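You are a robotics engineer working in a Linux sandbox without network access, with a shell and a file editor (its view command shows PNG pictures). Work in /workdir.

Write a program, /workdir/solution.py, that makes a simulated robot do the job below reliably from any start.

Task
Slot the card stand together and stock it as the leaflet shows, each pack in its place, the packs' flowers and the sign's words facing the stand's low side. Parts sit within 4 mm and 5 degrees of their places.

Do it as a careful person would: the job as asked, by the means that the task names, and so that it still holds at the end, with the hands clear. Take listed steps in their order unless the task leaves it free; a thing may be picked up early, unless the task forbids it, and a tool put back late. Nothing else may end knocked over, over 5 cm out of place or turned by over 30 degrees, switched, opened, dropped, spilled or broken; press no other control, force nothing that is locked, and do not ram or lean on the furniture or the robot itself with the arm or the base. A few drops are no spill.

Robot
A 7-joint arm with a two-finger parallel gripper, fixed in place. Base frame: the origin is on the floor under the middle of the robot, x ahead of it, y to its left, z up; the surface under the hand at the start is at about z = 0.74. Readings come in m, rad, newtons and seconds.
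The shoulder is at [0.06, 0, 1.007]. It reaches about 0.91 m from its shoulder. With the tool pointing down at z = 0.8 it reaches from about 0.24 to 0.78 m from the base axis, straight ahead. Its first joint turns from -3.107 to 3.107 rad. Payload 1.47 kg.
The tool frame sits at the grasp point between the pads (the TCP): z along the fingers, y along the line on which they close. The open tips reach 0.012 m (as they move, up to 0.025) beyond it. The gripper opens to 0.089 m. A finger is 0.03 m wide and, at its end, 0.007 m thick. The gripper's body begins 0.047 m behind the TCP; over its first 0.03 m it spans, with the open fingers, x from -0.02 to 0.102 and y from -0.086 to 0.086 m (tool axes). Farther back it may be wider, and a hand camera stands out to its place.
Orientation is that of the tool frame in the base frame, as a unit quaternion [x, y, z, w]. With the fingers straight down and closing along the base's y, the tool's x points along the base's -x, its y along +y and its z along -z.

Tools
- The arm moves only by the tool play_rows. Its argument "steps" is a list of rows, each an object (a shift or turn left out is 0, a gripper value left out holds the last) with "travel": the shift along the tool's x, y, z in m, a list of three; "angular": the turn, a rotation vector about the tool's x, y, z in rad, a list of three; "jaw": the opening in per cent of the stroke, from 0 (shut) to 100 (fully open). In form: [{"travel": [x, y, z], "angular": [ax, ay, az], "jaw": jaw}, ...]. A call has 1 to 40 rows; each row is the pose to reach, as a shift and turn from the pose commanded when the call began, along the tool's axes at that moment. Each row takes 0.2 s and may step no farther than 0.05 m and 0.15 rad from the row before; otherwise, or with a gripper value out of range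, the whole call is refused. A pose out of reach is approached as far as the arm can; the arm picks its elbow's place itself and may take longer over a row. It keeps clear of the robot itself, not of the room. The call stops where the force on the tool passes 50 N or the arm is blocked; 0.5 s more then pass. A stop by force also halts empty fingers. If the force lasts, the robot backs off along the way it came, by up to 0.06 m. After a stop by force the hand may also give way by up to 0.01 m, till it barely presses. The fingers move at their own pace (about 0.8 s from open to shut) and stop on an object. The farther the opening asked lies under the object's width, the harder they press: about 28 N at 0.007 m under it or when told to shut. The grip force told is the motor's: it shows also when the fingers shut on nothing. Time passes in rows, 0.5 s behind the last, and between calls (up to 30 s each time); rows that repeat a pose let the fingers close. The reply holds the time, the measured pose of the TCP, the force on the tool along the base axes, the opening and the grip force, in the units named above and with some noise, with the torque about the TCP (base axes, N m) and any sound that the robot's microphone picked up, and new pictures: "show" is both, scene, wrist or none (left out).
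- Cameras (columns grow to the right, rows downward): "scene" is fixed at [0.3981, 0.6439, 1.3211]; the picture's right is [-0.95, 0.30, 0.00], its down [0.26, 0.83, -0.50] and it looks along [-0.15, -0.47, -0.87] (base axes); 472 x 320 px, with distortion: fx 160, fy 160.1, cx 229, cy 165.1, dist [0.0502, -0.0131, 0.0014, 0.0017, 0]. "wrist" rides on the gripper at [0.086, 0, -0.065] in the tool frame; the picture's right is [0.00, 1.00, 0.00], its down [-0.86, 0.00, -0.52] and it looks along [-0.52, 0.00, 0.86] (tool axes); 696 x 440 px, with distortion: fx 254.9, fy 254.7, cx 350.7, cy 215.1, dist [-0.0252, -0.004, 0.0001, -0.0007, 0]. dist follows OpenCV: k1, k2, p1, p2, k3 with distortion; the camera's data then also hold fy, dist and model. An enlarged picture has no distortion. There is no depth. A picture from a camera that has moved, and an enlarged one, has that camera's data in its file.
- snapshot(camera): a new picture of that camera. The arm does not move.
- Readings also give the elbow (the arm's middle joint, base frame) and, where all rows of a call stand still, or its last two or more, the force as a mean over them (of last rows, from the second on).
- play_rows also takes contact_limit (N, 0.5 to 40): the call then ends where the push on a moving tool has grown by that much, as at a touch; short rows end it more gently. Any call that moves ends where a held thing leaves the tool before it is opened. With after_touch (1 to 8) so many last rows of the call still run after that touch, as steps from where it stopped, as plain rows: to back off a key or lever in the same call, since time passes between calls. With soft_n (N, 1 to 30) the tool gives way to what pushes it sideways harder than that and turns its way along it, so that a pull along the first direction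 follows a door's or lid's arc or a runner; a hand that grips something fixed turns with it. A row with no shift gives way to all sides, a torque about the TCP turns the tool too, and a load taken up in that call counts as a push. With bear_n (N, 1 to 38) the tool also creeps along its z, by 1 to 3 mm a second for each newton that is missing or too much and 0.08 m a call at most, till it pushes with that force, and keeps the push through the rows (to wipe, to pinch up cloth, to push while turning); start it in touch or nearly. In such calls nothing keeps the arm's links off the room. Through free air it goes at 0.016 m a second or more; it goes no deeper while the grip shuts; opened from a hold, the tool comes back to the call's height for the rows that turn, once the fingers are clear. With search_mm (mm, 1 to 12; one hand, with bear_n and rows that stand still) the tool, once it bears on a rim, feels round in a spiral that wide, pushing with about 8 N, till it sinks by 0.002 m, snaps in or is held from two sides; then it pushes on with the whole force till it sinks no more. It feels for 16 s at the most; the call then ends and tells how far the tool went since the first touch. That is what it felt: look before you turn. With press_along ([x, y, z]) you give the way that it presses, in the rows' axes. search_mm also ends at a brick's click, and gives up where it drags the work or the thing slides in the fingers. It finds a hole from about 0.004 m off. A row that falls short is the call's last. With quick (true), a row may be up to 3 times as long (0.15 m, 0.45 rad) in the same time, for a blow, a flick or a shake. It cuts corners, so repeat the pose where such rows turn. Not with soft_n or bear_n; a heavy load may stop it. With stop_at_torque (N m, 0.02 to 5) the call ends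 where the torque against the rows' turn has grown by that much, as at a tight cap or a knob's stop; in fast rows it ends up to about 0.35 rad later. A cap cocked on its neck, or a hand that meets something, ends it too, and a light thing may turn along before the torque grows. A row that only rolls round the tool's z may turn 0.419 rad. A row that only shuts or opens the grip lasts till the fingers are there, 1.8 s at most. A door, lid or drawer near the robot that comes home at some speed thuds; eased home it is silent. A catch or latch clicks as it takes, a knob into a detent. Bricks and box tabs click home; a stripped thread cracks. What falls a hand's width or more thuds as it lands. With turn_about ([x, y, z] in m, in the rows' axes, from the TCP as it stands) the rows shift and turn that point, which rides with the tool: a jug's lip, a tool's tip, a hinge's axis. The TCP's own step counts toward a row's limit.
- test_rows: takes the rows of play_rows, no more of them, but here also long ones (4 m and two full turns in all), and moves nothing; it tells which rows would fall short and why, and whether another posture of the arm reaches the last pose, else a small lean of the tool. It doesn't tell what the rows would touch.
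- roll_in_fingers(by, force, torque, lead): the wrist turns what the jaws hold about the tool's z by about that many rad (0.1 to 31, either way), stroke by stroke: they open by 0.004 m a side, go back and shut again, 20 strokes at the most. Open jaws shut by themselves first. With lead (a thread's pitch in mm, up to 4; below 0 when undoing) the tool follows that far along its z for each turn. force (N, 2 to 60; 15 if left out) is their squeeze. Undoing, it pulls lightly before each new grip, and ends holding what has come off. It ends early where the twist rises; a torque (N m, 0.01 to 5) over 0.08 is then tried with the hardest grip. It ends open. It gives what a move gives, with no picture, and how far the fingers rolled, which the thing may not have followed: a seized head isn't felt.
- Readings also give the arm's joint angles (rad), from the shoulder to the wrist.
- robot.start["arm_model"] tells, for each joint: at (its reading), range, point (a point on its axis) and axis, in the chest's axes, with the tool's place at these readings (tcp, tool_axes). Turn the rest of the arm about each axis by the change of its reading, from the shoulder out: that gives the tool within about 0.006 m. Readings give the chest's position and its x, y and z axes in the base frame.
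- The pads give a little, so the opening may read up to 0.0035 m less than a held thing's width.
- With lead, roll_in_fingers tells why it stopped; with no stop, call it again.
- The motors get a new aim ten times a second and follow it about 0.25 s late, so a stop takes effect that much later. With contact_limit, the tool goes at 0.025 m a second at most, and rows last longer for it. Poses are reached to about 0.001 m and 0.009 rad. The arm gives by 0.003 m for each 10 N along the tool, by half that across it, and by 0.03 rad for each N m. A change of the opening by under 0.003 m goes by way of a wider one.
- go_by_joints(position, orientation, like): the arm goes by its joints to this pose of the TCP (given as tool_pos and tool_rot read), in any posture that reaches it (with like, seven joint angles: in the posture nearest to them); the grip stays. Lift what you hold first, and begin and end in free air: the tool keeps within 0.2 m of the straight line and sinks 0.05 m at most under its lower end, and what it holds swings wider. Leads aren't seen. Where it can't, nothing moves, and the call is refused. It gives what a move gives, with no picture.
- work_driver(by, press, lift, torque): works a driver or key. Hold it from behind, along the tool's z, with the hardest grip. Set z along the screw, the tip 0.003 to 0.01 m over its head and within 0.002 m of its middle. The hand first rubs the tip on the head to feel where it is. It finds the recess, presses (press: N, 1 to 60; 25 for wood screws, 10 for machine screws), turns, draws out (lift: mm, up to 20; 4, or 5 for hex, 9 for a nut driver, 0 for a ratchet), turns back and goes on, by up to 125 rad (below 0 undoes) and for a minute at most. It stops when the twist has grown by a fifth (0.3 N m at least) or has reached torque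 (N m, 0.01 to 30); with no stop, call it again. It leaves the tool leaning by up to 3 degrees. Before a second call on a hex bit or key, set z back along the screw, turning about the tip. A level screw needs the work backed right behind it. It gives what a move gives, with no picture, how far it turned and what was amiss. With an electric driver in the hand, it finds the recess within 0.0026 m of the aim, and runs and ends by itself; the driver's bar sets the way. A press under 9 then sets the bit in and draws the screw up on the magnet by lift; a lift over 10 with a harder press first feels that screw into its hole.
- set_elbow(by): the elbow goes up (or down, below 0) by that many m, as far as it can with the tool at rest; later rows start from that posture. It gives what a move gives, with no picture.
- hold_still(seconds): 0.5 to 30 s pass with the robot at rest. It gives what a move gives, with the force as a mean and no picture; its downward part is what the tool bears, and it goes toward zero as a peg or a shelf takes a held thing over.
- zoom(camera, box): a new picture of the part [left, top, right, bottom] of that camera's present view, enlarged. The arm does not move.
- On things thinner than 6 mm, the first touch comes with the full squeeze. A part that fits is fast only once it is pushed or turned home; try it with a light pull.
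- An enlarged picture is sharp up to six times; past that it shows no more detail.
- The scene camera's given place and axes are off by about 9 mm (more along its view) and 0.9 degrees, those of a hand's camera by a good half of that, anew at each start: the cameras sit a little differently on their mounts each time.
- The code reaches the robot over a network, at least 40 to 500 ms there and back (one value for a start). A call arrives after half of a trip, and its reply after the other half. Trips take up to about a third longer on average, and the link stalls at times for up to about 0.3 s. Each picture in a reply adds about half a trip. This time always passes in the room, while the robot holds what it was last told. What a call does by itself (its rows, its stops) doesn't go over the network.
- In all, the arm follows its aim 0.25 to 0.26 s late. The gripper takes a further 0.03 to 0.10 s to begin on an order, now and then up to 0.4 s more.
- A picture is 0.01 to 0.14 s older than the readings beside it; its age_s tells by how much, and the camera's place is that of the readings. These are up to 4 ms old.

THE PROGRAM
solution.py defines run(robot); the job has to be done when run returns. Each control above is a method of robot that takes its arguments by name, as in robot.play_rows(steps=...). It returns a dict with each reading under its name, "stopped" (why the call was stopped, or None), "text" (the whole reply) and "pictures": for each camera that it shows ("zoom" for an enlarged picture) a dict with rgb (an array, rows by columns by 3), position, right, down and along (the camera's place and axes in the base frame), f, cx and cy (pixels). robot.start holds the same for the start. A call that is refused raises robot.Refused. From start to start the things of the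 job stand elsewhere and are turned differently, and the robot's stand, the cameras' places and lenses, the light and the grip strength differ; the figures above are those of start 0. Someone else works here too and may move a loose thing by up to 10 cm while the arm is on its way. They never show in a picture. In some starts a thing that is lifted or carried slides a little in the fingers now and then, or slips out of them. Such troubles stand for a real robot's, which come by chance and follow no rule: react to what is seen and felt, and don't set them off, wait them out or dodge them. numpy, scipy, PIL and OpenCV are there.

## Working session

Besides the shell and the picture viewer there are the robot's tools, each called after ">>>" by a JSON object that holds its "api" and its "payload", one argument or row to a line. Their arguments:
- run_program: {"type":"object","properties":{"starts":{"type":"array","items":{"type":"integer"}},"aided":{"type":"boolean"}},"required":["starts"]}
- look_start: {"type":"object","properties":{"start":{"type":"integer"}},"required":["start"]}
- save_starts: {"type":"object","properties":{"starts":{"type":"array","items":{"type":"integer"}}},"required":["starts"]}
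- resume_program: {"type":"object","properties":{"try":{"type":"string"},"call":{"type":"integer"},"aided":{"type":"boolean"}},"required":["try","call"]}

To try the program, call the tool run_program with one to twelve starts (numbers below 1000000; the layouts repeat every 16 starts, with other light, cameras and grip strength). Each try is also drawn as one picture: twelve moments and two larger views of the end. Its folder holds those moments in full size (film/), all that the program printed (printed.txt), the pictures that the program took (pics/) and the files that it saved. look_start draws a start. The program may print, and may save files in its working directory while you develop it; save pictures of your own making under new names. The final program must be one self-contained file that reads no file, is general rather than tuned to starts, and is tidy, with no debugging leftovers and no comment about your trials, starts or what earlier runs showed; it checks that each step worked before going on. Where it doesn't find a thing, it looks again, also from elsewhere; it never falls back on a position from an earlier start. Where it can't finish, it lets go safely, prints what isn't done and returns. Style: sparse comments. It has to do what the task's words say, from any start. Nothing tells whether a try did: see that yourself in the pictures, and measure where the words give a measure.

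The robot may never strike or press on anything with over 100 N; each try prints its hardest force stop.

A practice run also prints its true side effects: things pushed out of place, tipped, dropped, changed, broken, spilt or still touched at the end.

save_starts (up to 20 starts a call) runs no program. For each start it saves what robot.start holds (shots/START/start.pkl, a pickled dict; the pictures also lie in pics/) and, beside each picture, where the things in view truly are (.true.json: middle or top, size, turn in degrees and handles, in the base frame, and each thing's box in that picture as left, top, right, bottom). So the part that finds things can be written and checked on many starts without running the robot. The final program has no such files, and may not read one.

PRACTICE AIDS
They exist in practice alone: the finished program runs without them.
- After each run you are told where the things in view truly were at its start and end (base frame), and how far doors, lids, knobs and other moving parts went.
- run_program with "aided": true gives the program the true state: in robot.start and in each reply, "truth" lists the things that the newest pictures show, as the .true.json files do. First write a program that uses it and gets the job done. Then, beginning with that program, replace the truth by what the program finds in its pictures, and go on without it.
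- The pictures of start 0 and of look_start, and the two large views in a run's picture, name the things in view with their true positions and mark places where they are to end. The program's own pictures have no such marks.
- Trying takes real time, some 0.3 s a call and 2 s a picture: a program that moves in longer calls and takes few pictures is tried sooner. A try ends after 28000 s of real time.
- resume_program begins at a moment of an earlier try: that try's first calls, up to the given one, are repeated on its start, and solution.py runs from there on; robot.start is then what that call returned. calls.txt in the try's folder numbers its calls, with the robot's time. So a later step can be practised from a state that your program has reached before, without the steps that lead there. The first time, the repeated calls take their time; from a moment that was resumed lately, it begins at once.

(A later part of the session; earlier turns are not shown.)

View /workdir/runs/031_start403/film.png

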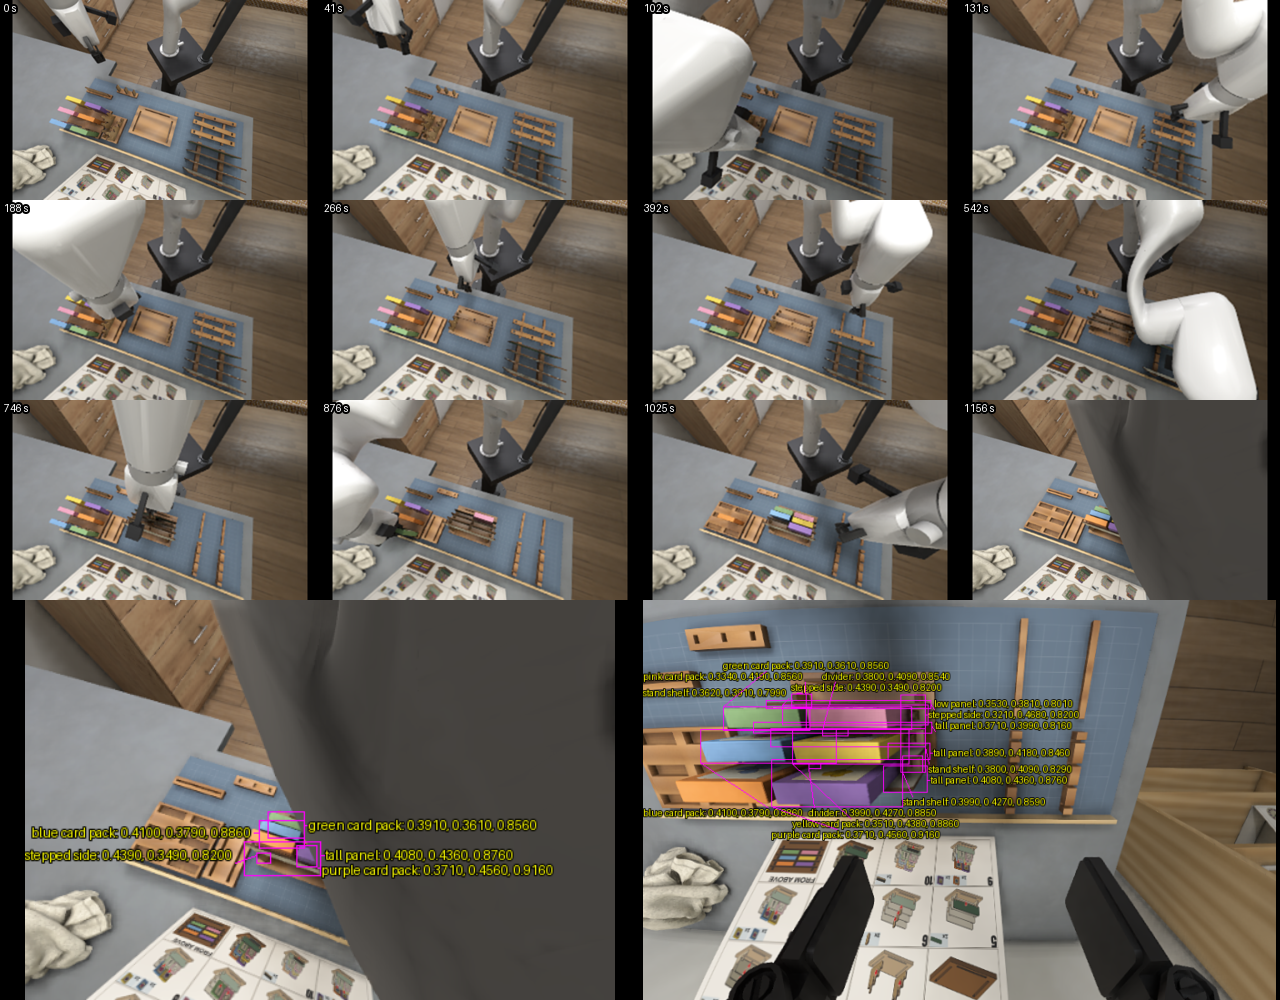

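View /workdir/runs/031_start400/film.png

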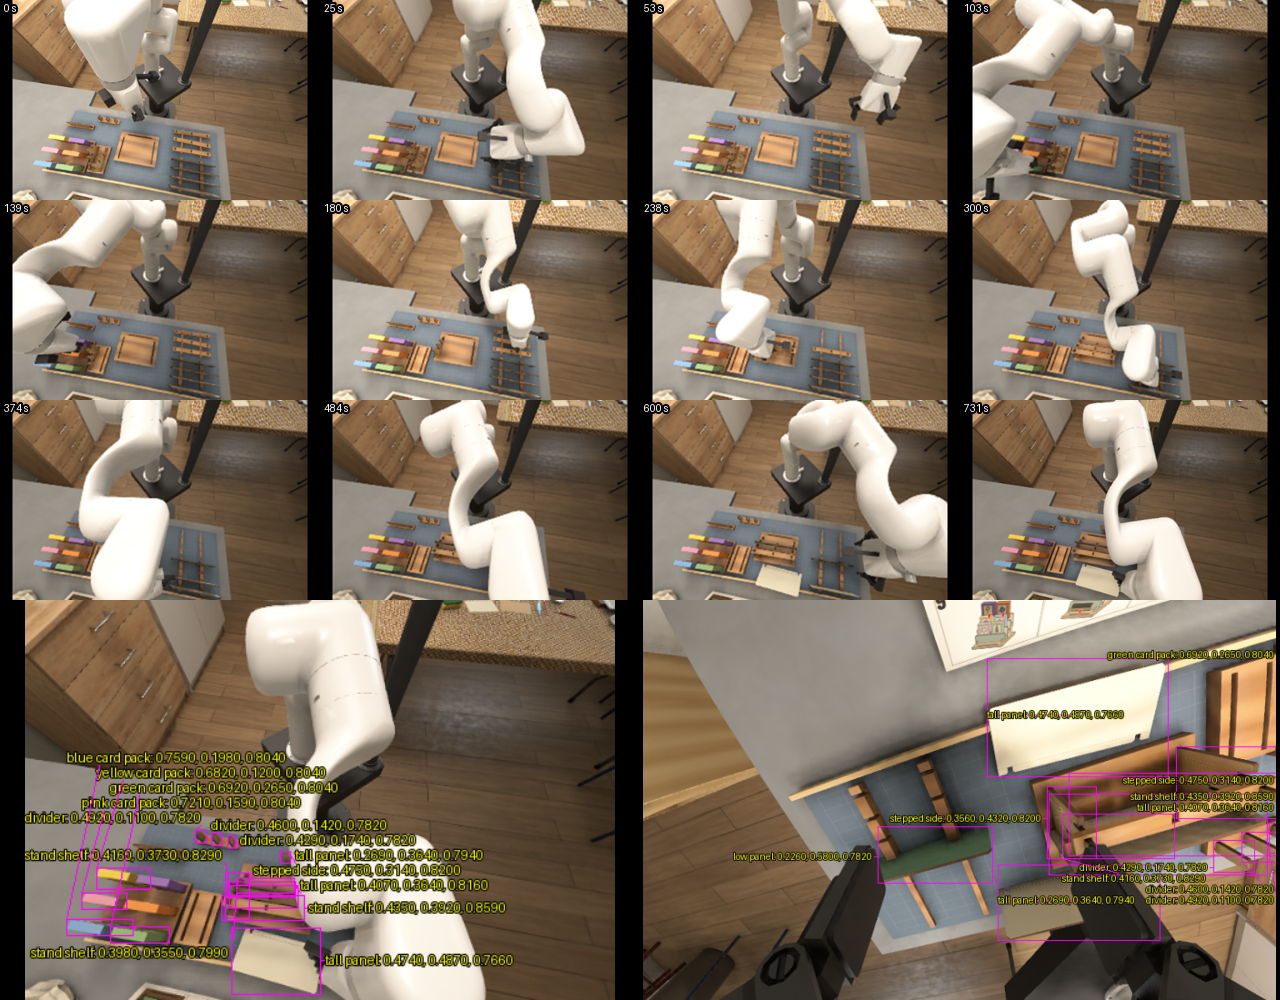

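```bash
cd /workdir && cat src/g_job.py
```

```text
# ---------------------------------------------------------------- the job

BERTHS = ((110, 20), (25, 20), (15, 12), (10, 6))  # beside and above what is passed
NUDGES = (0, 0, 1.3, -1.3)  # across the slot, try by try
MOST_MOVES, MOST_REPAIRS = 24, 10


class Job:
    def __init__(self, robot):
        self.arm = Arm(robot)
        self.kinematics = self.arm.kinematics
        self.steps = leaflet()
        self.scene = self.planner = None
        self.held = self.hold = self.held_for = self.watch = None

    # ---- moving about

    def move(self, *waypoints, **how):
        arm = self.arm
        arrived = arm.move(*waypoints, **how)
        if self.held:
            self.held.pose = arm.pose @ inverse(self.hold.tool)
            if arm.gap < max(self.hold.width / 2, self.hold.width - 4) or 'left the tool' in str(arm.reply['stopped']):
                fall = min(0, self.scene.lift_needed(self.held.points, 0))
                self.held.pose, self.held = shifted(self.held.pose, fall * Z), None
                raise Setback('it slipped out of the fingers')
        return arrived

    def bulk(self, tool, gap, sag):
        """Points of the hand, of a low forearm, and of what is held as if it had slid down a little."""
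        points = [apply(tool, hand_points(round(max(self.arm.gap, gap or 0)))[::9])]
        joints = self.kinematics.posture(tool) if tool[2, 2] > -0.87 else None
        if joints is not None:
            points.append(self.kinematics.forearm(joints))
        if self.held:
            points.append(apply(tool @ inverse(self.hold.tool), self.held.shape.points[::3]) - sag * Z)
        return np.vstack(points)

    def raised(self, tool, margin):
        return shifted(tool, max(0, self.scene.top + margin - self.bulk(tool, FULL_GAP, 0)[:, 2].min()) * Z)

    def rise(self, margin):
        """Takes the hand up above everything; tells whether it got there."""
        begin, end = self.arm.aim, self.raised(self.arm.aim, margin)
        shares = np.linspace(0, 1, int(apart(begin, end)[0] / 36) + 2)[1:]
        self.move(*(self.kinematics.drawn_in(between(begin, end, share)) for share in shares), rest=0)
        return self.arm.pose[2, 3] > end[2, 3] - 15

    def route(self, goal, gap, pull, berth, margin):
        path = self.arm.arc_to(goal, self.hold.tool[2, :3] if self.held and self.hold.grip else -Z, pull)
        lifts = np.pad([max(0, margin + self.scene.lift_needed(self.bulk(T, gap, margin), berth)) for T in path], 1)
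        heights = np.max([lifts[:-2], lifts[1:-1], lifts[2:]], axis=0) + [T[2, 3] for T in path]
        heights = np.minimum(np.maximum.accumulate(heights), np.maximum.accumulate(heights[::-1])[::-1])
        return [shifted(T, (height - T[2, 3]) * Z) for T, height in zip(path, heights)]

    def approach(self, goal, gap):
        """Goes to the goal, or as near above it as is clear of everything; tells whether it could."""
        for pull, berth in product((0, 0.08, 0.16), BERTHS[bool(self.held):]):
            path = self.route(goal, gap, pull, *berth)
            if self.kinematics.reaches(*path[::2], path[-1]):
                break
        return self.move(*path, gap=gap, rest=3) or (self.swing_over(goal) and self.move(path[-1], gap=gap, rest=3))

    def travel(self, goal, gap=None):
        if not self.approach(goal, gap):
            raise Setback('the arm did not get there')
        self.arm.raise_elbow()

    def swing_over(self, goal):
        """Goes high above the goal by the joints, which also sets the elbow right."""
        return self.rise(70) and self.arm.take_posture(self.raised(goal, 70))

    # ---- looking

    def look_at(self, target, camera_side, lean, distance, points=None):
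        """A list with the view from there, empty if that is out of reach."""
        arm, goal = self.arm, viewpoint(target, camera_side, lean, distance)
        if self.kinematics.solve(goal) is None:
            return []
        if not self.held and (arm.is_contorted() or apart(arm.aim, goal)[1] > 0.7):
            self.swing_over(goal)
        return [arm.picture(points)] if self.approach(goal, None if self.held else FULL_GAP) else []

    def glances(self, body, points, distance, turn=0.0, higher=0.0):
        """Views of the body from one side after another, the most telling first."""
        angles = yaw_of(self.scene.foot.pose) + turn + np.arange(8) * np.pi / 4
        eyes = [body.middle + 0.62 * distance * heading(angle) + (distance + higher) * Z for angle in angles]
        rays = unit(np.array(eyes) - body.middle)
        sides = unit(np.cross(rays, Z))
        merits = ([self.scene.share_seen(body, eye) for eye in eyes]
                  + 0.3 * abs(rays @ body.pose[:3, :3] @ body.shape.basis[2]))
        for _ in eyes:
            facing = sides @ heading(self.kinematics.bearing(body.middle) + 0.9 * self.kinematics.swing(self.arm.aim))
            k = np.argmax(merits + 0.08 * abs(facing))
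            merits[k], camera_side = -np.inf, np.copysign(1, facing[k]) * sides[k]
            for view in self.look_at(eyes[k] - distance * Z, camera_side, 10, distance, points):
                merits -= 0.4 * (sides @ sides[k]).clip(0)
                yield view

    def survey(self, swing=0.0):
        board, views = self.scene.board, []
        depth, length, _ = BOARD.size
        box = block_points(((-depth / 2 - 20, depth / 2 + 20), (-170, 170), (0, 110)), 9999)
        stations = np.linspace(70 - length / 2, length / 2 - 70, int(length / 160))
        for lean, row in ((34, stations), (4, stations[::-1])):
            for y in row:
                patch, side = board.pose @ pose(y * Y), heading(yaw_of(board.pose) + swing)
                looks = (self.look_at(patch[:3, 3], side, lean + ease * (19 - lean), 370, apply(patch, box))
                         for ease in (0, 0.5, 1))
                views += next(filter(None, looks), [])
        return views

    # ---- finding the kit

    def find_foot(self):
        arm, k = self.arm, self.kinematics
        first = k.bearing(arm.pose[:3, 3])
        for distance, turn in product((520, 430, 610), (0, -0.6, 0.6, -1.2, 1.2, -1.8, 1.8)):
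            side = heading(first + turn)
            target = k.shoulder * (1, 1, 0) + distance * side + (TABLE + 8) * Z
            if not arm.take_posture(viewpoint(target, side, 22, 430)):
                continue
            arm.set_gap(FULL_GAP)
            views = [arm.picture()]
            edges = EdgeField(views, pose(target, (first + turn) * Z), (280, 420))
            feet = [Body(FOOT, T) for T in edges.candidates(FOOT, np.eye(4), 1, 4)]
            feet += [foot.flipped(HALF_TURN) for foot in feet]
            for foot in feet:
                search(foot, views, [], (6, 6, 12, 0.01, 0.01, 0.05))
                fit(foot, views, [], (9, 9, 15, 0.02, 0.02, 0.1), reaches=(4, 3, 2, 2))
            feet = [f for f in feet if f.support > 0.8 and views[0].sees(f.corners, []).mean() > 0.5]
            if feet:
                return max(feet, key=lambda f: f.support)
        raise Setback('the foot was not found')

    def foot_in(self, view):
        foot = Body(FOOT, self.scene.foot.pose)
        search(foot, [view], [], (10, 10, 10, 0.01, 0.01, 0.02), count=1500)
        fit(foot, [view], [], (20, 20, 20, 0.04, 0.04, 0.1), reaches=(3, 2, 1, 1, 0.7, 0.5))
        return foot

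    def study_foot(self):
        """Looks at the foot from all round, which tells its pose and the lens's errors."""
        foot, views = self.scene.foot, []
        bearing = self.kinematics.bearing(foot.middle)
        overview = self.look_at(foot.middle, heading(bearing), 16, 465)
        for swing, lean, distance in ((1.5, 0, 250), (1.4, 42, 320), (-1.5, 38, 310), (-2.5, 12, 260)):
            views += self.look_at(foot.middle, heading(bearing + swing), lean, distance,
                                  apply(foot.pose, FOOT.corners * 1.3))
        fits = {view: self.foot_in(view) for view in overview + views}
        views = [view for view, body in fits.items() if body.support > SURE]
        note('foot views', [round(b.support, 2) for b in fits.values()])  #dbg
        if len(views) < 4 or not overview:
            raise Setback('the foot was not seen well enough')
        reconcile(self.arm.lens, foot, views, [fits[view].pose for view in views])
        self.scene.orient(foot, views, FLIPS[:2])
        if min(fit(replace(foot), [view], [], (1, 1, 1, 0.003, 0.003, 0.01)) for view in views) < SURE:
            raise Setback('the views of the foot disagree')
        self.scene.board.pose = foot.pose
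        self.scene.find_board(views)
        return views

    def missing(self, shape):
        return sum(s.shape is shape for s in self.steps) - sum(b.shape is shape for b in self.scene.loose)

    def find_kit(self):
        lens = self.arm.lens
        self.scene = scene = Scene(self.find_foot())
        self.planner, foot = Planner(scene, self.kinematics), scene.foot
        views = self.study_foot()
        for swing in (0, 0.9):
            views += self.survey(swing)
            views += self.look_at(foot.middle, scene.board.pose[:3, 0], 10, 300, apply(foot.pose, FOOT.corners * 1.5))
            again = self.foot_in(views[-1])
            if again.support < SURE or apart(again.pose, foot.pose)[0] > 2:
                raise Setback('the kit was moved meanwhile')
            calibrate(lens, [foot], views, [scene.level + 3], (3, 2, 2, 1.5, 1, 1, 0.7))
            edges = EdgeField(views, scene.board.pose, BOARD.size[:2] / 2 + 60)
            for shape in RACKED:
                scene.find_racked(shape, self.missing(shape), edges, views)
            if not any(map(self.missing, RACKED)):
                break
        for body in scene.loose:
            scene.refit(body, views)
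        floors = [scene.level + 3] + [scene.rack_top(body.shape) for body in scene.loose]
        calibrate(lens, scene.things, views, floors, (1, 0.7, 0.5))
        foot.pose = pose(foot.pose[:3, 3], yaw_of(foot.pose) * Z)
        scene.follow([scene.board] + scene.racks, views)
        scene.balance_white(views)
        for body in scene.loose:
            if body.shape in (PACK, SIGN):
                scene.orient(body, views, FLIPS[:2])
        scene.name_packs(views)
        note('lens', lens.error * [1, 1, 1, 1e3, 1e3, 1e3, 1e3], show(foot.pose), show(inverse(foot.pose) @ scene.board.pose))  #dbg
        [note(' ', b.shape.name, b.colour, round(b.support, 2), show(inverse(foot.pose) @ b.pose)) for b in scene.loose]  #dbg

    # ---- finding one part

    def inspect(self, step, enough=LIKELY):
        """Measures the step's part afresh; forgets it and says so if it is not there."""
        scene, body, expected, views = self.scene, step.part, step.part.pose, []
        near_stand = norm((body.middle - scene.foot.middle)[:2]) < 110
        points = np.vstack([body.corners - 12, body.corners + 12] + [scene.foot.corners] * int(near_stand))
        others = [other for other in scene.bodies + [scene.board] if other is not body]
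        for view in islice(self.glances(body, points, 205, 0.3 * step.misses), 4):
            views.append(view)
            if near_stand:
                scene.follow(scene.stand, views)
            body.pose = expected
            scene.measure(body, scene.unexplained(views, others, step.colour), 3)
            note('  seen', round(body.support, 2), show(inverse(step.seat_on(scene.foot)) @ body.pose))  #dbg
            if body.support > 0.8 and step.is_seated(scene.foot):
                break
            if len(views) >= 3 - (body.pose[2, 2] > 0.999) and not 0.45 < body.support < 0.85:
                break
        if body.support < (0.55 if step.is_seated(scene.foot) else enough):
            scene.loose.remove(body)
            body.pose = expected
            return False
        if body.shape in (PACK, SIGN) or not step.is_seated(scene.foot):
            scene.orient(body, views, FLIPS)
        scene.settle(body)
        scene.name_packs(views)
        return True

    def views_around(self, place, turn):
        marker = Body(PACK, pose((*place[:2], self.scene.level - 20)))
        higher = np.clip(place[2] - self.scene.level - 120, 0, 140)
        box = apply(marker.pose, block_points(((-150, 150), (-150, 150), (20, 120 + 1.5 * higher)), 9999))
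        return list(self.glances(marker, box, 330, turn, higher))

    def rounds_of_views(self, step):
        places = [place for place in (step.part and step.part.middle, step.last_rest) if place is not None]
        for place, turn in zip(places + [self.scene.foot.middle] * 3, (0, 1.2, -1.2)):
            yield place, self.views_around(place, turn + 0.3 * step.misses)
            yield place, self.survey(turn + 0.1 * step.misses)

    def search_for(self, step):
        scene, lost, ruled_out = self.scene, step.part, []
        for place, views in self.rounds_of_views(step):
            scene.follow([scene.board] + scene.racks + scene.loose, views)
            scene.follow(scene.stand, views)
            for strays in scene.find_strays(step.shape, step.colour, place, views):
                for step.part in strays[:2]:
                    if step.part.support > SURE or all(norm(step.part.middle - other) > 8 for other in ruled_out):
                        ruled_out.append(step.part.middle)
                        scene.loose.append(step.part)
                        if self.inspect(step, SURE) and step.part.colour == step.colour:
                            return
        step.part = lost
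        step.misses += MOST_MOVES // 3
        raise Setback('it was not found')

    # ---- handling one part

    def look_again(self, body, hold):
        arm, scene = self.arm, self.scene
        above = shifted(body.pose @ hold.tool, (body.shape.size[2] - hold.grip.tip[2] + 55) * Z)
        options = [T for T in (above @ pose(-50 * Y), above @ pose(50 * Y)) if self.planner.reaches(T, easily=True)]
        self.travel(max(options, key=lambda T: scene.share_seen(body, (T @ CAMERA)[:3, 3]), default=above),
                    hold.opening)
        before = body.pose
        fit(body, [arm.picture(body.corners, 15)], scene.bodies, (1, 1, 0.2, 0.003, 0.003, 0.02))
        note('  look', round(body.support, 2), show(inverse(before) @ body.pose))  #dbg
        if body.support < LIKELY:
            body.pose = before
            raise Setback('it is not where it was')

    def close_up(self):
        return self.arm.picture(apply(self.held.pose, np.array([self.hold.grip.watched])), 0)

    def pick(self, step, hold):
        arm, scene, body, grasp = self.arm, self.scene, step.part, hold.on(step.part)
        *_, clear = self.planner.way_up(grasp, hold.opening)
        self.travel(clear, hold.opening)
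        body.support = 0.0
        for goal in (clear, grasp):
            arrived = self.move(goal, pace=4.9, limit=5, rest=1) or apart(arm.pose, goal)[0] < 2.5
            if not arrived:
                break
        if arrived:
            arm.set_gap(0)
        note('  gap', round(arm.gap, 1), hold.width, arm.reply['force'], show(inverse(grasp) @ arm.pose))  #dbg
        widest = hold.width + 2.5 if hold.entry is None else hold.opening - 2
        if not (arrived and hold.width - 3.6 < arm.gap < widest):
            arm.set_gap(hold.opening)
            self.move(shifted(arm.aim, (clear - grasp)[:3, 3]), pace=5, rest=0)
            raise Setback('the fingers did not close on it as planned')
        slid = inverse(grasp) @ arm.pose
        hold.tool = hold.tool @ pose(slid[:3, 3] * (1, 0, 1), turn_of(slid) * Y)
        self.held, self.hold, self.held_for = body, hold, step
        scene.loose.remove(body)
        if hold.grip:
            view = self.close_up()
            seen = Body(body.shape, view.tool @ inverse(hold.tool))
            fit(seen, [view], scene.bodies, (1, 1, 1, 0.003, 0.003, 0.01), pivot=np.array(hold.grip.watched))
            self.watch = Watch(seen, view, scene.bodies, hold.grip.axis)
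        self.draw_out()

    def draw_out(self):
        """Lifts the part a little, straightening it first so that it cannot jam in a slot."""
        body, tool = self.held, self.arm.aim
        if 0.02 < angle_between(body.pose[:3, 2], Z) < 0.18:
            upright = pose(body.pose[:3, 3]) @ turning(body.pose[:3, 2], Z) @ pose(-body.pose[:3, 3])
            tool = shifted(upright @ tool, (body.corners - apply(upright, body.corners))[:, 2].max() * Z)
        if not self.move(tool, shifted(tool, 22 * way_out(tool)), pace=5, rest=0):
            raise Setback('it did not come free')

    def align(self, step, views):
        """Measures the stand and how the part sits in the fingers."""
        scene, body, hold, grip = self.scene, self.held, self.hold, self.hold.grip
        seated = apply(step.seat_on(scene.foot), step.shape.corners)
        views.append(self.arm.picture(np.vstack([body.corners, seated, scene.foot.corners])))
        body.pose = views[-1].tool @ inverse(hold.tool)
        spread = np.r_[0.3 + 0.2 * grip.axis, 0.002 * abs(grip.camera_side) + 0.005 * grip.axis + 0.01 * Z]
        fit(body, views[-1:], scene.bodies, spread, pivot=np.array(grip.tip, float))
        note('  held', round(body.support, 2), show(hold.tool @ inverse(views[-1].tool) @ body.pose))  #dbg
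        hold.tool = inverse(body.pose) @ views[-1].tool
        if not scene.follow(scene.stand, views, [body]):
            raise Setback('the stand is not where it was')

    def lower(self, tool_at, bottom, mouth, limit, pace=2.0):
        """Lowers the part, circling at the mouth and wherever it sticks; tells how far down it got."""
        def height():
            return (self.arm.pose - tool_at(0))[2, 3]

        radius = 0.9
        while True:
            top, path = height(), []
            z = top + 1
            while z > bottom:
                share = (mouth + 1.5 - z) / 4
                circling = 0 < share < 1
                z = max(bottom, z - (0.3 if circling else pace))
                path.append(shifted(tool_at(z), radius * share * heading(4.3 * z)) if circling else tool_at(z))
            if self.move(*path, pace=5, limit=limit, rest=1) or not max(bottom, 0) + 1.2 < height() < top - 1.2:
                note('  down', round(height(), 1), bottom, self.arm.reply['force'], str(self.arm.reply['stopped'])[:4])  #dbg
                return height()
            note('  stuck', round(height(), 1))  #dbg
            mouth, radius = height(), 1.6

    def insert(self, step):
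        foot, views, misses, stuck_at = self.scene.foot, [], 0, 0
        halts = [h for h in (step.way[0][2], step.halt, step.drop or -3) if h]

        def tool_at(height):
            nudge = np.interp(height - stuck_at, (-10, -3), (0, NUDGES[misses]))
            return step.pose_at(foot, height) @ pose(nudge * self.hold.grip.axis) @ self.hold.tool

        self.travel(tool_at(halts[0]))
        while halts:
            trusted = misses == 1 or (step.misses % 3 == 2 and not misses)  # the close-up may mislead
            if not trusted and self.watch.has_slid(self.close_up(), self.scene.bodies):
                raise Setback('it has slid in the fingers')
            self.align(step, views)
            limit, pace = (5, 4) if halts[0] == step.way[0][2] else (8, 2)
            height = self.lower(tool_at, halts[0], step.mouth, limit, pace)
            if height - max(halts[0], 0) < (6 if misses > 1 and len(halts) == 1 else 2.2):
                halts.pop(0)
                continue
            misses, stuck_at = misses + 1, height
            if misses == len(NUDGES):
                raise Setback('it does not go in')
            views.clear()
            self.move(shifted(self.arm.aim, 5 * Z), pace=2)
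        self.release(step.seat_on(foot), self.hold.grip.slack)

    def release(self, at, *slacks):
        body, hold = self.held, self.hold
        body.pose, body.support, self.held = at, 0.0, None
        self.scene.loose.append(body)
        for slack in slacks:
            self.arm.set_gap(hold.width + slack)
        self.move(shifted(self.arm.aim, 36 * way_out(self.arm.aim)), pace=6, rest=0)

    def measure_in_hand(self):
        """Only a part that is wide between the pads shows the camera enough of itself."""
        body, hold = self.held, self.hold
        if hold.width > 8:
            view, axis = self.arm.picture(body.corners, 30), abs(hold.tool[:3, 1])
            seen, pads = Body(body.shape, view.tool @ inverse(hold.tool)), apply(hold.tool, 18 * Z)
            spread = np.r_[7 - 6.6 * axis, 0.005 + 0.12 * axis]
            search(seen, [view], self.scene.bodies, spread, pivot=pads, count=3000)
            fit(seen, [view], self.scene.bodies, spread, pivot=pads)
            note('  in hand', round(seen.support, 2), show(hold.tool @ inverse(view.tool) @ seen.pose))  #dbg
            if seen.support > SURE:
                hold.tool = inverse(seen.pose) @ view.tool

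    def set_down(self, step):
        for rank in range(len(RESTS[step.shape])):
            spot = self.planner.spot_for(step, self.hold, rank)
            if spot is not None:
                break
        else:
            step.used_spots.clear()
            raise Setback('there is no room to set it down')
        note('  spot', show(inverse(self.scene.foot.pose) @ spot))  #dbg
        step.used_spots.append(spot)
        self.travel(spot @ self.hold.tool)
        self.measure_in_hand()

        def tool_at(height, aside=0):
            return shifted(spot, height * Z) @ self.hold.tool @ pose(aside * Y)

        self.move(tool_at((self.arm.aim - tool_at(0))[2, 3]), rest=0)
        if apply(spot, step.shape.corners)[:, 2].min() > self.scene.level:
            if all(self.lower(partial(tool_at, aside=y), -3, np.inf, 6) > 14 for y in (0, 2, -2, 4, -4)):
                raise Setback('it does not go into the rack')
        else:
            self.move(tool_at(-3), pace=2.5, limit=6 if self.hold.width < 8 else 3, rest=1)
        note('  set', show(inverse(spot) @ self.held.pose), self.arm.reply['force'])  #dbg
        if apart(spot, self.held.pose)[0] > 40:
            raise Setback('something is in the way')
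        if rank == 0:
            step.used_spots.pop()
        self.release(spot, 3.2, self.hold.opening - self.hold.width)

    def drag_clear(self, step):
        """Draws a part that lies flat away from its neighbours; tells whether there was a way to."""
        plan = self.planner.drag_for(step)
        step.drags = step.drags + 1 if plan else 0
        if plan:
            press, shift = plan
            self.travel(press, DRAG_GAP)
            self.move(shifted(press, -3 * Z), pace=3, limit=3, rest=1)
            note('  drag', shift, show(inverse(press) @ self.arm.pose), self.arm.reply['force'])  #dbg
            if apart(self.arm.pose, press)[0] < 4:
                pressed = shifted(self.arm.aim, -1.5 * Z)
                self.move(pressed, shifted(pressed, shift), pace=3, limit=15, rest=1)
                note('  dragged', show(inverse(press) @ self.arm.pose), self.arm.reply['force'])  #dbg
            self.move(shifted(self.arm.aim, 30 * Z), pace=6, rest=0)
        return bool(plan)

    def make_room(self, stray):
        """Sets a loose part aside that stands close to the stray one; tells whether there was one."""
        near = [body for body in self.scene.loose if body is not stray and crowds(body, stray)]
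        for body in sorted(near, key=lambda b: norm(b.points - stray.middle).min()):
            own = next(s for s in self.open_steps() + self.steps if (s.shape, s.colour) == (body.shape, body.colour))
            errand = replace(own, part=body, makes_way_for=stray, misses=0)
            hold = self.inspect(errand) and self.planner.turning_hold(errand)
            if hold:
                note('  aside', body.shape.name, hold.width)  #dbg
                self.pick(errand, hold)
                self.set_down(errand)
                return True
        return False

    # ---- the steps

    def advance(self, step):
        """Takes the step's part one move nearer to its seat, or tells that it is there."""
        scene = self.scene
        if step.part is None:
            step.part = min((b for b in scene.loose if (b.shape, b.colour) == (step.shape, step.colour)),
                            key=lambda b: norm(b.middle - self.kinematics.shoulder), default=None)
        known = step.part in scene.loose and step.part.support > SURE
        if not known and not (step.part in scene.loose and self.inspect(step)):
            self.search_for(step)
        body, step.last_rest = step.part, step.part.middle
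        if step.is_seated(scene.foot):
            body.pose = step.seat_on(scene.foot)
            scene.loose.remove(body)
            scene.placed.append(body)
            return True
        fitting = self.planner.fitting_hold(step)
        body.pose, hold = fitting or (body.pose, self.planner.turning_hold(step))
        if hold is None:
            body.support = 0.0
            if self.drag_clear(step) or self.make_room(body):
                return False
            step.misses += 2
            raise Setback('the hand cannot get hold of it')
        hold.entry is None or note('  scoop', show(inverse(hold.tool) @ hold.entry))  #dbg
        note('  hold', bool(fitting), hold.width, hold.opening, show(hold.tool), 'lean', round(np.degrees(angle_between(hold.on(body)[:3, 2], -Z))))  #dbg
        if fitting and known:
            self.look_again(body, hold)
        self.pick(step, hold)
        (self.insert if fitting else self.set_down)(step)
        return False

    def find_stand(self, turn):
        scene, held, views = self.scene, [self.held] if self.held else [], []
        if scene.follow(scene.stand, [self.arm.picture(scene.foot.corners, 15)], held):
            return
        self.rise(40)
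        for y in (0, -200, 200):
            views += self.look_at(apply(scene.board.pose, y * Y), heading(yaw_of(scene.board.pose) + turn), 16, 450)
            if not y and scene.follow(scene.stand, views, held):
                return
        if not scene.relocate(views, held):
            raise Setback('the stand was not found')

    def recover(self, step):
        lift = self.scene.lift_needed(self.bulk(self.arm.aim, None, 20), 25)
        self.move(shifted(self.arm.aim, max(lift, 0) * Z), pace=6)
        self.find_stand(0.5 * np.sin(step.misses - 1))
        if self.held:
            self.set_down(self.held_for)

    def complete(self, step):
        upset = False
        note(step.name, self.arm.reply['clock'], 'call', self.arm.robot.calls)  #dbg
        for moves in range(MOST_MOVES):
            if moves + step.misses > MOST_MOVES:
                break
            try:
                if upset:
                    self.recover(step)
                upset = False
                if self.advance(step):
                    return
            except Setback as setback:
                print(f'{step.name}: {setback}')
                step.misses, upset = step.misses + 1, True
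        raise Setback(f'the {step.name} could not be put in its place')

    def set_up(self):
        for _ in range(3):
            try:
                return self.find_kit()
            except Setback as setback:
                print(f'finding the kit: {setback}')
        raise Setback('the kit was not found')

    def review(self):
        """Looks at the whole stand; parts that are out of their seats count as loose again."""
        scene = self.scene
        whole = Body(PACK, scene.foot.pose @ pose(40 * Z))
        views = list(islice(self.glances(whole, np.vstack([b.corners for b in scene.stand]), 250), 4))
        if not scene.follow(scene.stand, views):
            scene.relocate(views)
        for step in self.steps:
            body = step.part
            if body in scene.placed and sum(view.sees(body.points, scene.bodies).mean() for view in views) > 0.4:
                seated = body.corners
                scene.measure(body, views, 1.5)
                note('review', body.shape.name, round(body.support, 2), show(inverse(step.seat_on(scene.foot)) @ body.pose), scene.print_agrees(body, views) if body.shape in (PACK, SIGN) else '')  #dbg
                moved = norm(body.corners - seated).max() > 3.5 and not step.is_seated(scene.foot)
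                if body.support < 0.45 or (moved and body.support > 0.8):
                    body.support = 0.0
                    scene.placed.remove(body)
                    scene.loose.append(body)
                else:
                    body.pose = step.seat_on(scene.foot)

    def open_steps(self):
        return [step for step in self.steps if not self.scene or step.part not in self.scene.placed]

    def work(self):
        self.set_up()
        for _ in range(len(self.steps) + MOST_REPAIRS):
            step = self.open_steps()[0]
            self.complete(step)
            if step.misses or not self.open_steps():
                self.review()
            if not self.open_steps():
                return

    def leave(self):
        """Lowers what is still held until it rests, lets go and takes the hand clear."""
        if self.held:
            self.arm.move(shifted(self.arm.aim, -300 * Z), pace=4, limit=4)
            self.release(self.held.pose, 8)
        if self.scene:
            self.rise(80)


def run(robot):
    job = Job(robot)
    for stage in (job.work, job.leave):
        try:
            stage()
        except Exception as trouble:
            print(f'Stopped: {trouble}.')
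            note(traceback.format_exc())  #dbg
    undone = ', '.join(step.name for step in job.open_steps())
    print(f'Not done: {undone}.' if undone else 'The stand is built and stocked.')
```

```bash
cd /workdir && cat src/f_grasp.py src/d_plan.py
```

```text
# ---------------------------------------------------------------- where to hold and where to set down

STEEPEST = np.radians(62)
DRAG_GAP = 8
SKEWS = np.radians((0, 15, -15, 30, -30, 40, -40))
TIPPED = [np.array([i * 0.77, 0, j * 0.64]) for i in (1, -1) for j in (1, -1)]
RESTS = {SIDE: [Z, -X], SHELF: [Z, -Z, *TIPPED], DIVIDER: [Z, X, -X, Y, -Y], PACK: [Z, Y, -Y, -X, X],
         TALL_PANEL: [Z, Y, -Y, -Z], LOW_PANEL: [Z, Y, -Y, X, -X], SIGN: [Z, Y, -Y, X, -X]}


@dataclass(eq=False)
class Hold:
    """The tool's pose in a part's axes, the width between the pads, and how wide they come and go.

    Fingers that come at an edge askew, from the pose `entry`, turn the part as they lift it.
    """
    tool: np.ndarray
    width: float
    opening: float
    grip: Grip = None
    entry: np.ndarray = None

    def on(self, body):
        return body.pose @ (self.tool if self.entry is None else self.entry)


def crowds(body, other):
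    return norm(body.points - other.middle).min() < other.shape.radius + 45


def way_out(tool):
    """The steepest way along which the open fingers leave a thing."""
    return unit(Z - tool[:3, 1] * tool[2, 1])


@lru_cache(maxsize=None)
def pinches(shape):
    """Places where the pads can close on a part, from its faces or its edges: (point, axis, width)."""
    found, ring = [], np.insert(shape.loops[0], 2, np.mean(shape.span), axis=1) @ shape.basis
    depths = np.arange(0.5, FULL_GAP - 8, 0.25)
    for a, b in zip(ring, np.roll(ring, -1, 0)):
        inward = np.cross(Z, unit(b - a) @ shape.basis.T) @ shape.basis
        count = int(norm(b - a) / 14 + 0.6)
        for point in a + np.outer(np.arange(count) + 0.5, b - a) / max(count, 1):
            across = depths[shape.distance(point + np.outer(depths, inward)) > 0].min(initial=np.inf)
            found.append((point + min(6, across / 2) * inward, shape.basis[2], np.ptp(shape.span)))
            if across < FULL_GAP and inward.sum() > 0:
                found.append((point + across / 2 * inward, inward, across))
    return found


class Planner:
    def __init__(self, scene, kinematics):
        self.scene, self.kinematics = scene, kinematics

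    def reaches(self, *poses, easily=False):
        """Whether the arm can take these poses with the forearm clear of everything."""
        k = self.kinematics
        postures = (k.solve(T) if easily else k.posture(T) for T in poses)
        return all(joints is not None and self.scene.lift_needed(k.forearm(joints), 10) < 0 for joints in postures)

    def way_up(self, tool, opening):
        """Poses by which the open hand leaves this one, until it is above all that is near."""
        for distance in (0, 12, 28, 45, 65, 85, 110, 140):
            T = shifted(tool, distance * way_out(tool))
            yield T
            if distance > 40 and self.scene.lift_needed(apply(T, hand_points(opening)[::9]), 6) < 0:
                return

    def has_room(self, body, tool, width, opening, margin):
        """Whether the hand can come to this pose, shut on the body, open and leave."""
        sweep = chain([(tool, width)], ((T, opening) for T in self.way_up(tool, opening)))
        return all(self.scene.clearance(apply(T, hand_points(gap)), body, margin) >= margin for T, gap in sweep)

    def fitting_hold(self, step):
        """The pose of the part's model and a hold with which it can go straight to its seat, or None."""
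        scene, shape, usual = self.scene, step.shape, GRIPS[step.shape]
        width, seat = shape.size @ usual.axis, step.pose_at(scene.foot, step.drop)
        poses = sorted((b.pose for b in step.part.twins if b.pose[2, 2] > 0.6), key=lambda T: apart(T, seat)[1])
        for (easily, margin, slack), T, grip, lean, rise in product(
                ((True, 1.4, 14), (False, 1.2, 8), (False, 0.5, 4)),
                poses, (usual, usual.mirrored()), usual.leans, (0, 2, 3.5, 5)):
            hold = Hold(shifted(grip.tool(lean, width), rise * Z), width, width + slack, grip)
            grasp, seated = T @ hold.tool, seat @ hold.tool
            if (angle_between(grasp[:3, 2], -Z) < STEEPEST
                    and scene.clearance(apply(seated, hand_points(width + grip.slack)), step.part) > grip.slack / 6
                    and self.has_room(step.part, grasp, width, hold.opening, margin)
                    and self.reaches(grasp, shifted(grasp, (shape.size[2] + 15) * Z), seated, easily=easily)):
                return T, hold
        return None

    def lowered(self, body, point, axis, width, direction, skew):
        """The deepest hold at this pinch that has room, or None, and its pad area."""
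        square = frame(point, np.cross(axis, direction), axis, direction)
        askew = square @ pose(turn=skew * X)
        tool = body.pose @ askew
        up, pad = way_out(tool), (PAD + tip_reach(width) * Z) @ tool[:3, :3].T
        leading = pad[pad @ up < (pad @ up).min() + 2].mean(0)
        tool = shifted(tool, -leading + ((leading - pad) @ up).max() * up)
        hands = [apply(tool, hand_points(gap)) for gap in (width, min(width + 6, FULL_GAP))]
        lowest = np.array([hand[hand[:, 2].argmin()] for hand in hands])
        deepest = np.minimum.accumulate(lowest[:, 2] - self.scene.ground(lowest, body) - 1.3) / up[2]
        sinks = np.unique(np.minimum.outer((14, 8, 4, 1), deepest))[::-1]
        for aside, sink, slack in product((0, 10, -10) if width > np.ptp(body.shape.span) else (0,), sinks, (12, 6)):
            entry = inverse(body.pose) @ shifted(tool, aside * np.cross(up, tool[:3, 1]) - sink * up)
            hold = Hold(square @ inverse(askew) @ entry, width, min(width + slack + round(18 * abs(skew)), FULL_GAP),
                        entry=entry if skew else None)
            pads = [apply(hold.tool, PAD + (0, y * (width / 2 - 0.6), tip_reach(width))) for y in (1, -1)]
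            area = (np.maximum(*map(body.shape.distance, pads)) < 0).sum()
            if (area >= (120 if skew else 14) and body.shape.distance(apply(entry, hand_points(hold.opening))).min() > 2
                    and self.has_room(body, hold.on(body), width, hold.opening, 1.2)):
                return hold, area
        return None, 0

    def can_lift(self, body, hold, easily=False):
        grasp = hold.on(body)
        *_, clear = self.way_up(grasp, hold.opening)
        lifted = shifted(grasp, (body.corners[:, 2].max() + 90 - grasp[2, 3]) * Z)
        return self.reaches(grasp, clear, lifted, easily=easily)

    def open_pinches(self, body):
        """Those pinches that have room for a fingertip on either side."""
        for point, axis, width in pinches(body.shape):
            tips = apply(body.pose, point + np.outer((1, -1), axis) * (width / 2 + 8))
            if self.scene.clearance(tips + 0.4 * np.ptp(body.shape.span) * Z, body) > 0:
                yield point, axis, width

    def holds_for(self, body, up, tries=500):
        """Holds on a stray part with which it can be set down with that axis up, with their costs."""
        options, shape, now_up = [], body.shape, body.pose[2, :3]
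        for (point, axis, width), angle in product(self.open_pinches(body), np.radians(np.arange(0, 360, 15))):
            first = unit(np.cross(axis, np.roll(axis, 1)))
            direction = first * np.cos(angle) + np.cross(axis, first) * np.sin(angle)
            at_thin_edge = width == np.ptp(shape.span) <= 6 and shape.distance(point - 7 * direction) > 0
            for skew in SKEWS if at_thin_edge else SKEWS[:1]:
                leans = (angle_between(direction * np.cos(skew) - axis * np.sin(skew), -now_up),
                         angle_between(direction, -unit(up)))
                if max(leans) < STEEPEST:
                    cost = norm(point - shape.centroid) / 60 + np.square(leans).sum() + 2 * abs(skew)
                    options += [(cost, point, side * axis, width, direction, side * skew) for side in (1, -1)]
        for cost, *pinch in sorted(options, key=lambda option: option[0])[:tries]:
            hold, area = self.lowered(body, *pinch)
            if (hold and (apply(hold.tool, hand_points(hold.opening)) @ up).min() > (shape.corners @ up).min() - 1
                    and self.can_lift(body, hold)):
                yield cost - 0.5 * np.log(min(area, 300)) - 0.5 * self.can_lift(body, hold, True), hold

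    def spots(self, body, up):
        """Poses that rest the body on free mat with that axis up, roomy and near ones first."""
        scene, shape, cell = self.scene, body.shape, 2
        size = BOARD.size[:2]
        corner = scene.board.pose @ pose((*BOARD.low[:2], 0))
        free = np.zeros((size[::-1] / cell).astype(int), np.uint8)
        free[8:-8, 12:-1] = 1
        for other in scene.bodies:
            if other is not body:
                outline = apply(inverse(corner), other.corners)[:, :2] / cell
                cv2.fillConvexPoly(free, cv2.convexHull(outline.astype(np.int32)), 0)
        room = cv2.distanceTransform(free, cv2.DIST_L2, 5) * cell
        places, ranked = np.argwhere(room[::7, ::7] > 12)[:, ::-1] * 7 * cell, []
        for yaw in np.arange(8) * np.pi / 4:
            rest = pose(turn=yaw * Z) @ turning(unit(up), Z) @ pose(-shape.middle)
            height = scene.level + MAT_TOP - corner[2, 3] - apply(rest, shape.corners)[:, 2].min()
            cells = ((places[:, None] + apply(rest, shape.points[::4])[:, :2]) / cell).astype(int)
            cells = cells.clip(0, np.array(room.shape[::-1]) - 1)
            turn = apart(corner @ rest, body.pose)[1]
            for place, least in zip(places, room[cells[..., 1], cells[..., 0]].min(1)):
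                if least > 10:
                    T = corner @ shifted(rest, (*place, height))
                    way = norm(apply(T, shape.middle)[:2] - body.middle[:2])
                    ranked.append((0.06 * way + 4 * turn - min(least, 36), T))
        return [T for _, T in sorted(ranked, key=lambda entry: entry[0])]

    def slots(self, body, up):
        """Poses that stand a thin part in a free slot of the panels' rack with that axis up."""
        if np.ptp(body.shape.span) > 4 or up[0]:
            return []
        rest = turning(up, Z) @ pose(-body.shape.middle)
        rest = shifted(rest, (RACKED[LOW_PANEL][0] - apply(rest, body.shape.corners)[:, 2].min()) * Z)
        stood = [Body(body.shape, self.scene.board.pose @ pose((x, y, 0)) @ flip @ rest)
                 for x, y, flip in product(COMB_SLOTS, [np.mean(COMBS)] if up[2] else COMBS, FLIPS[:2])]
        others = [other for other in self.scene.things if other is not body]
        return sorted((b.pose for b in stood if all(gap_between(b, other) > 5 for other in others)),
                      key=lambda T: np.dot(apart(T, body.pose), (1, 100)))

    def leads_on(self, step, T, handier):
        """Whether the part could go from this pose to its seat or to one of the handier rests."""
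        body, before = step.part, step.part.pose
        body.pose = T
        found = self.fitting_hold(step) or any(any(self.holds_for(body, up, 60)) for up in handier)
        body.pose = before
        return bool(found)

    def spot_for(self, step, hold, rank):
        """A pose in which the part, so held, can be set down in its rest of that rank, or None."""
        body, tried, (*handier, up) = step.part, list(step.used_spots), RESTS[step.shape][:rank + 1]
        if angle_between(hold.tool[:3, 2], -unit(up)) > STEEPEST:
            return None
        falls_flat = np.count_nonzero(up) > 1
        for T in self.slots(body, up) + self.spots(body, up):
            if (len(tried) < 90 and all(np.dot(apart(T, other), (1, 100)) > 35 for other in tried)
                    and not (step.makes_way_for and crowds(replace(body, pose=T), step.makes_way_for))):
                tried.append(T)
                tool, rise = T @ hold.tool, 8 if body.shape is SHELF else 3
                if (self.has_room(body, shifted(tool, rise * Z), hold.width, hold.opening, 3)
                        and self.reaches(tool, shifted(tool, 80 * Z), easily=True)
                        and (falls_flat or self.leads_on(step, T, handier))):
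                    return T
        return None

    def turning_hold(self, step):
        """A hold with which a stray part can be set down so that it is handier, or None."""
        for rank, up in enumerate(RESTS[step.shape]):
            ranked = sorted(islice(self.holds_for(step.part, up), 30), key=lambda entry: entry[0])
            first = step.misses % max(len(ranked), 1)
            for _, hold in (ranked[first:] + ranked[:first])[:6 if rank else 20]:
                if self.spot_for(step, hold, rank) is not None:
                    return hold
        return None

    def presses(self, body):
        """Poses in which the fingertips rest on the middle of a part."""
        above = apply(body.pose, body.shape.centroid) + 40 * Z
        for lean, swing in product((0, 25), (0, 1.57, -1.57, 2.8)):
            tool = hand_at(above, heading(yaw_of(self.scene.board.pose) + swing), lean) @ pose(-tip_reach(DRAG_GAP) * Z)
            for _ in range(5):
                tool = shifted(tool, -body.distance(apply(tool, hand_points(DRAG_GAP))).min() * Z)
            yield tool

    def drag_for(self, step):
        """Where to press on a part that lies about flat, and a shift that gives room to grasp it, or None."""
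        scene, body = self.scene, step.part
        if abs(body.pose[2, :3] @ body.shape.basis[2]) < 0.8 or body.middle[2] > scene.level + 35:
            return None
        presses = list(self.presses(body))
        for length, k in product((18, 35, 60, 85, 110, 140)[step.drags:], range(8)):
            side = heading(yaw_of(scene.board.pose) + k * np.pi / 4)
            way = np.outer(np.arange(length, 0, -6), side)
            if all(scene.clearance(body.points + by + 2.5 * Z, body) > 0 for by in way):
                stops = [0 * Z, *way[::3]]
                roomy = next((T for T in presses
                              if all(self.has_room(body, shifted(T, by), DRAG_GAP, DRAG_GAP, 2) for by in stops)
                              and self.reaches(T, shifted(T, 80 * Z), shifted(T, way[0]), easily=True)), None)
                if roomy is not None and self.leads_on(step, shifted(body.pose, way[1]), RESTS[step.shape]):
                    return roomy, way[0]
        return None


# ---------------------------------------------------------------- the leaflet

@dataclass
class Grip:
    """How an upright part is held for fitting, in its own axes."""
    tip: tuple
    camera_side: np.ndarray
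    leans: tuple
    slack: float
    watched: tuple

    @property
    def axis(self):
        return abs(np.cross(self.camera_side, Z))

    def mirrored(self):
        flip = np.array([1, -1, 1])
        return replace(self, tip=self.tip * flip, camera_side=self.camera_side * flip, watched=self.watched * flip)

    def tool(self, lean, width):
        return hand_at(self.tip, self.camera_side, lean) @ pose(-tip_reach(width) * Z)


@dataclass
class Step:
    """A part's seat in the stand, and the offsets from it that the part passes on its way in.

    At the height `mouth` it enters a slot without a bevel, and at `halt` it is checked for having
    caught at one end. Where the hand has no room to go all the way, it is let go at the height
    `drop`, bowed forward by `bow` degrees.
    """
    name: str
    shape: Shape
    seat: tuple
    way: list
    colour: str = ''
    mouth: float = np.inf
    halt: float = 0.0
    drop: float = 0.0
    bow: float = 0.0
    part: Body = None
    last_rest: np.ndarray = None
    makes_way_for: Body = None
    used_spots: list = field(default_factory=list)
    drags: int = 0
    misses: int = 0

    def seat_on(self, foot):
        return foot.pose @ pose(self.seat + SLOT_FLOOR * Z)

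    def pose_at(self, foot, height):
        *sideways, heights = np.array(self.way[::-1]).T
        offset = [np.interp(height, heights, values) for values in sideways]
        pivot = pose((4 if self.shape is SIGN else 11) * Z)
        bowed = pivot @ pose(turn=-np.radians(self.bow) * Y) @ inverse(pivot)
        return self.seat_on(foot) @ pose((*offset, height)) @ bowed

    def is_seated(self, foot):
        seat = Body(self.shape, self.seat_on(foot))
        twin = min(self.part.twins, key=lambda body: apart(body.pose, seat.pose)[1])
        off, turn = twin.middle - seat.middle, apart(twin.pose, seat.pose)[1]
        return (norm(off) < 4 and off[2] < 2.2 and turn < np.radians(4.5)
                and norm(twin.corners - seat.corners).max() < 5.5)


SLOT_FLOOR = 2.5
GRIPS = {SIDE: Grip((26, 0, 89), X, (0, 10), 8, (23, 0, 135)),
         SHELF: Grip((0, 0, 0), Y, (15, 7), 9, (0, 90, 9)),
         TALL_PANEL: Grip((0, 0, 73), Y, (25, 35, 10, 40), 8, (0, 93, 91)),
         LOW_PANEL: Grip((0, 0, 50), Y, (0, 8), 3, (0, -90, 61)),
         DIVIDER: Grip((-7.5, 0, 44), X, (8, 0), 6, (9.5, 0, 40)),
         PACK: Grip((0, 5, 80), -Y, (0, 15, 30, 40), 7, (0, 35, 105)),
         SIGN: Grip((0, 57, 32), -Y, (40,), 3, (0, -60, 46))}
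HUES = {'pink': -10, 'green': 80, 'yellow': 49, 'blue': -150, 'purple': -68, 'orange': 33}
TIERS = (('front', 'pink', 'green'), ('middle', 'yellow', 'blue'), ('back', 'purple', 'orange'))


def leaflet():
    steps = [Step(f'{name} side', SIDE, (0, y, 0), [(0, 0, 21)], mouth=13.5)
             for name, y in (('left', 83.5), ('right', -83.5))]
    tiers = [(name, colours, 26 * i - 26, 30 * i + 42) for i, (name, *colours) in enumerate(TIERS)]
    steps += [Step(f'{name} shelf', SHELF, (x, 0, z), [(0, 0, 38)], halt=28) for name, _, x, z in tiers]
    for name, _, x, z in tiers:
        way = [(2, 0, 28)] if name == 'back' else [(-2.5, 0, 57), (-1.5, 0, 50), (0, 0, 42), (0.7, 0, 36), (0.4, 0, 28)]
        steps.append(Step(f'{name} tall panel', TALL_PANEL, (x + 13, 0, z - 23.3), way + [(0, 0, 20)]))
    steps.append(Step('low panel', LOW_PANEL, (-39, 0, 18.7), [(-2, 0, 28), (0, 0, 20)], drop=10, bow=2.5))
    steps += [Step(f'{name} divider', DIVIDER, (x, 0, z + 0.5), [(-2, 0, 50), (0, 0, 36), (0, 0, 14)])
              for name, _, x, z in tiers]
    for _, colours, x, z in tiers:
        steps += [Step(f'{colour} pack', PACK, (x, 41.75 * side, z + 9),
                       [(-2.5, 2.5 * side, 42), (0, -0.8 * side, 34)], colour)
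                  for colour, side in zip(colours, (1, -1))]
    return steps + [Step('sign', SIGN, (-69, 0, 0), [(0, 0, 21)], mouth=13.5, drop=10, bow=3.5)]
```

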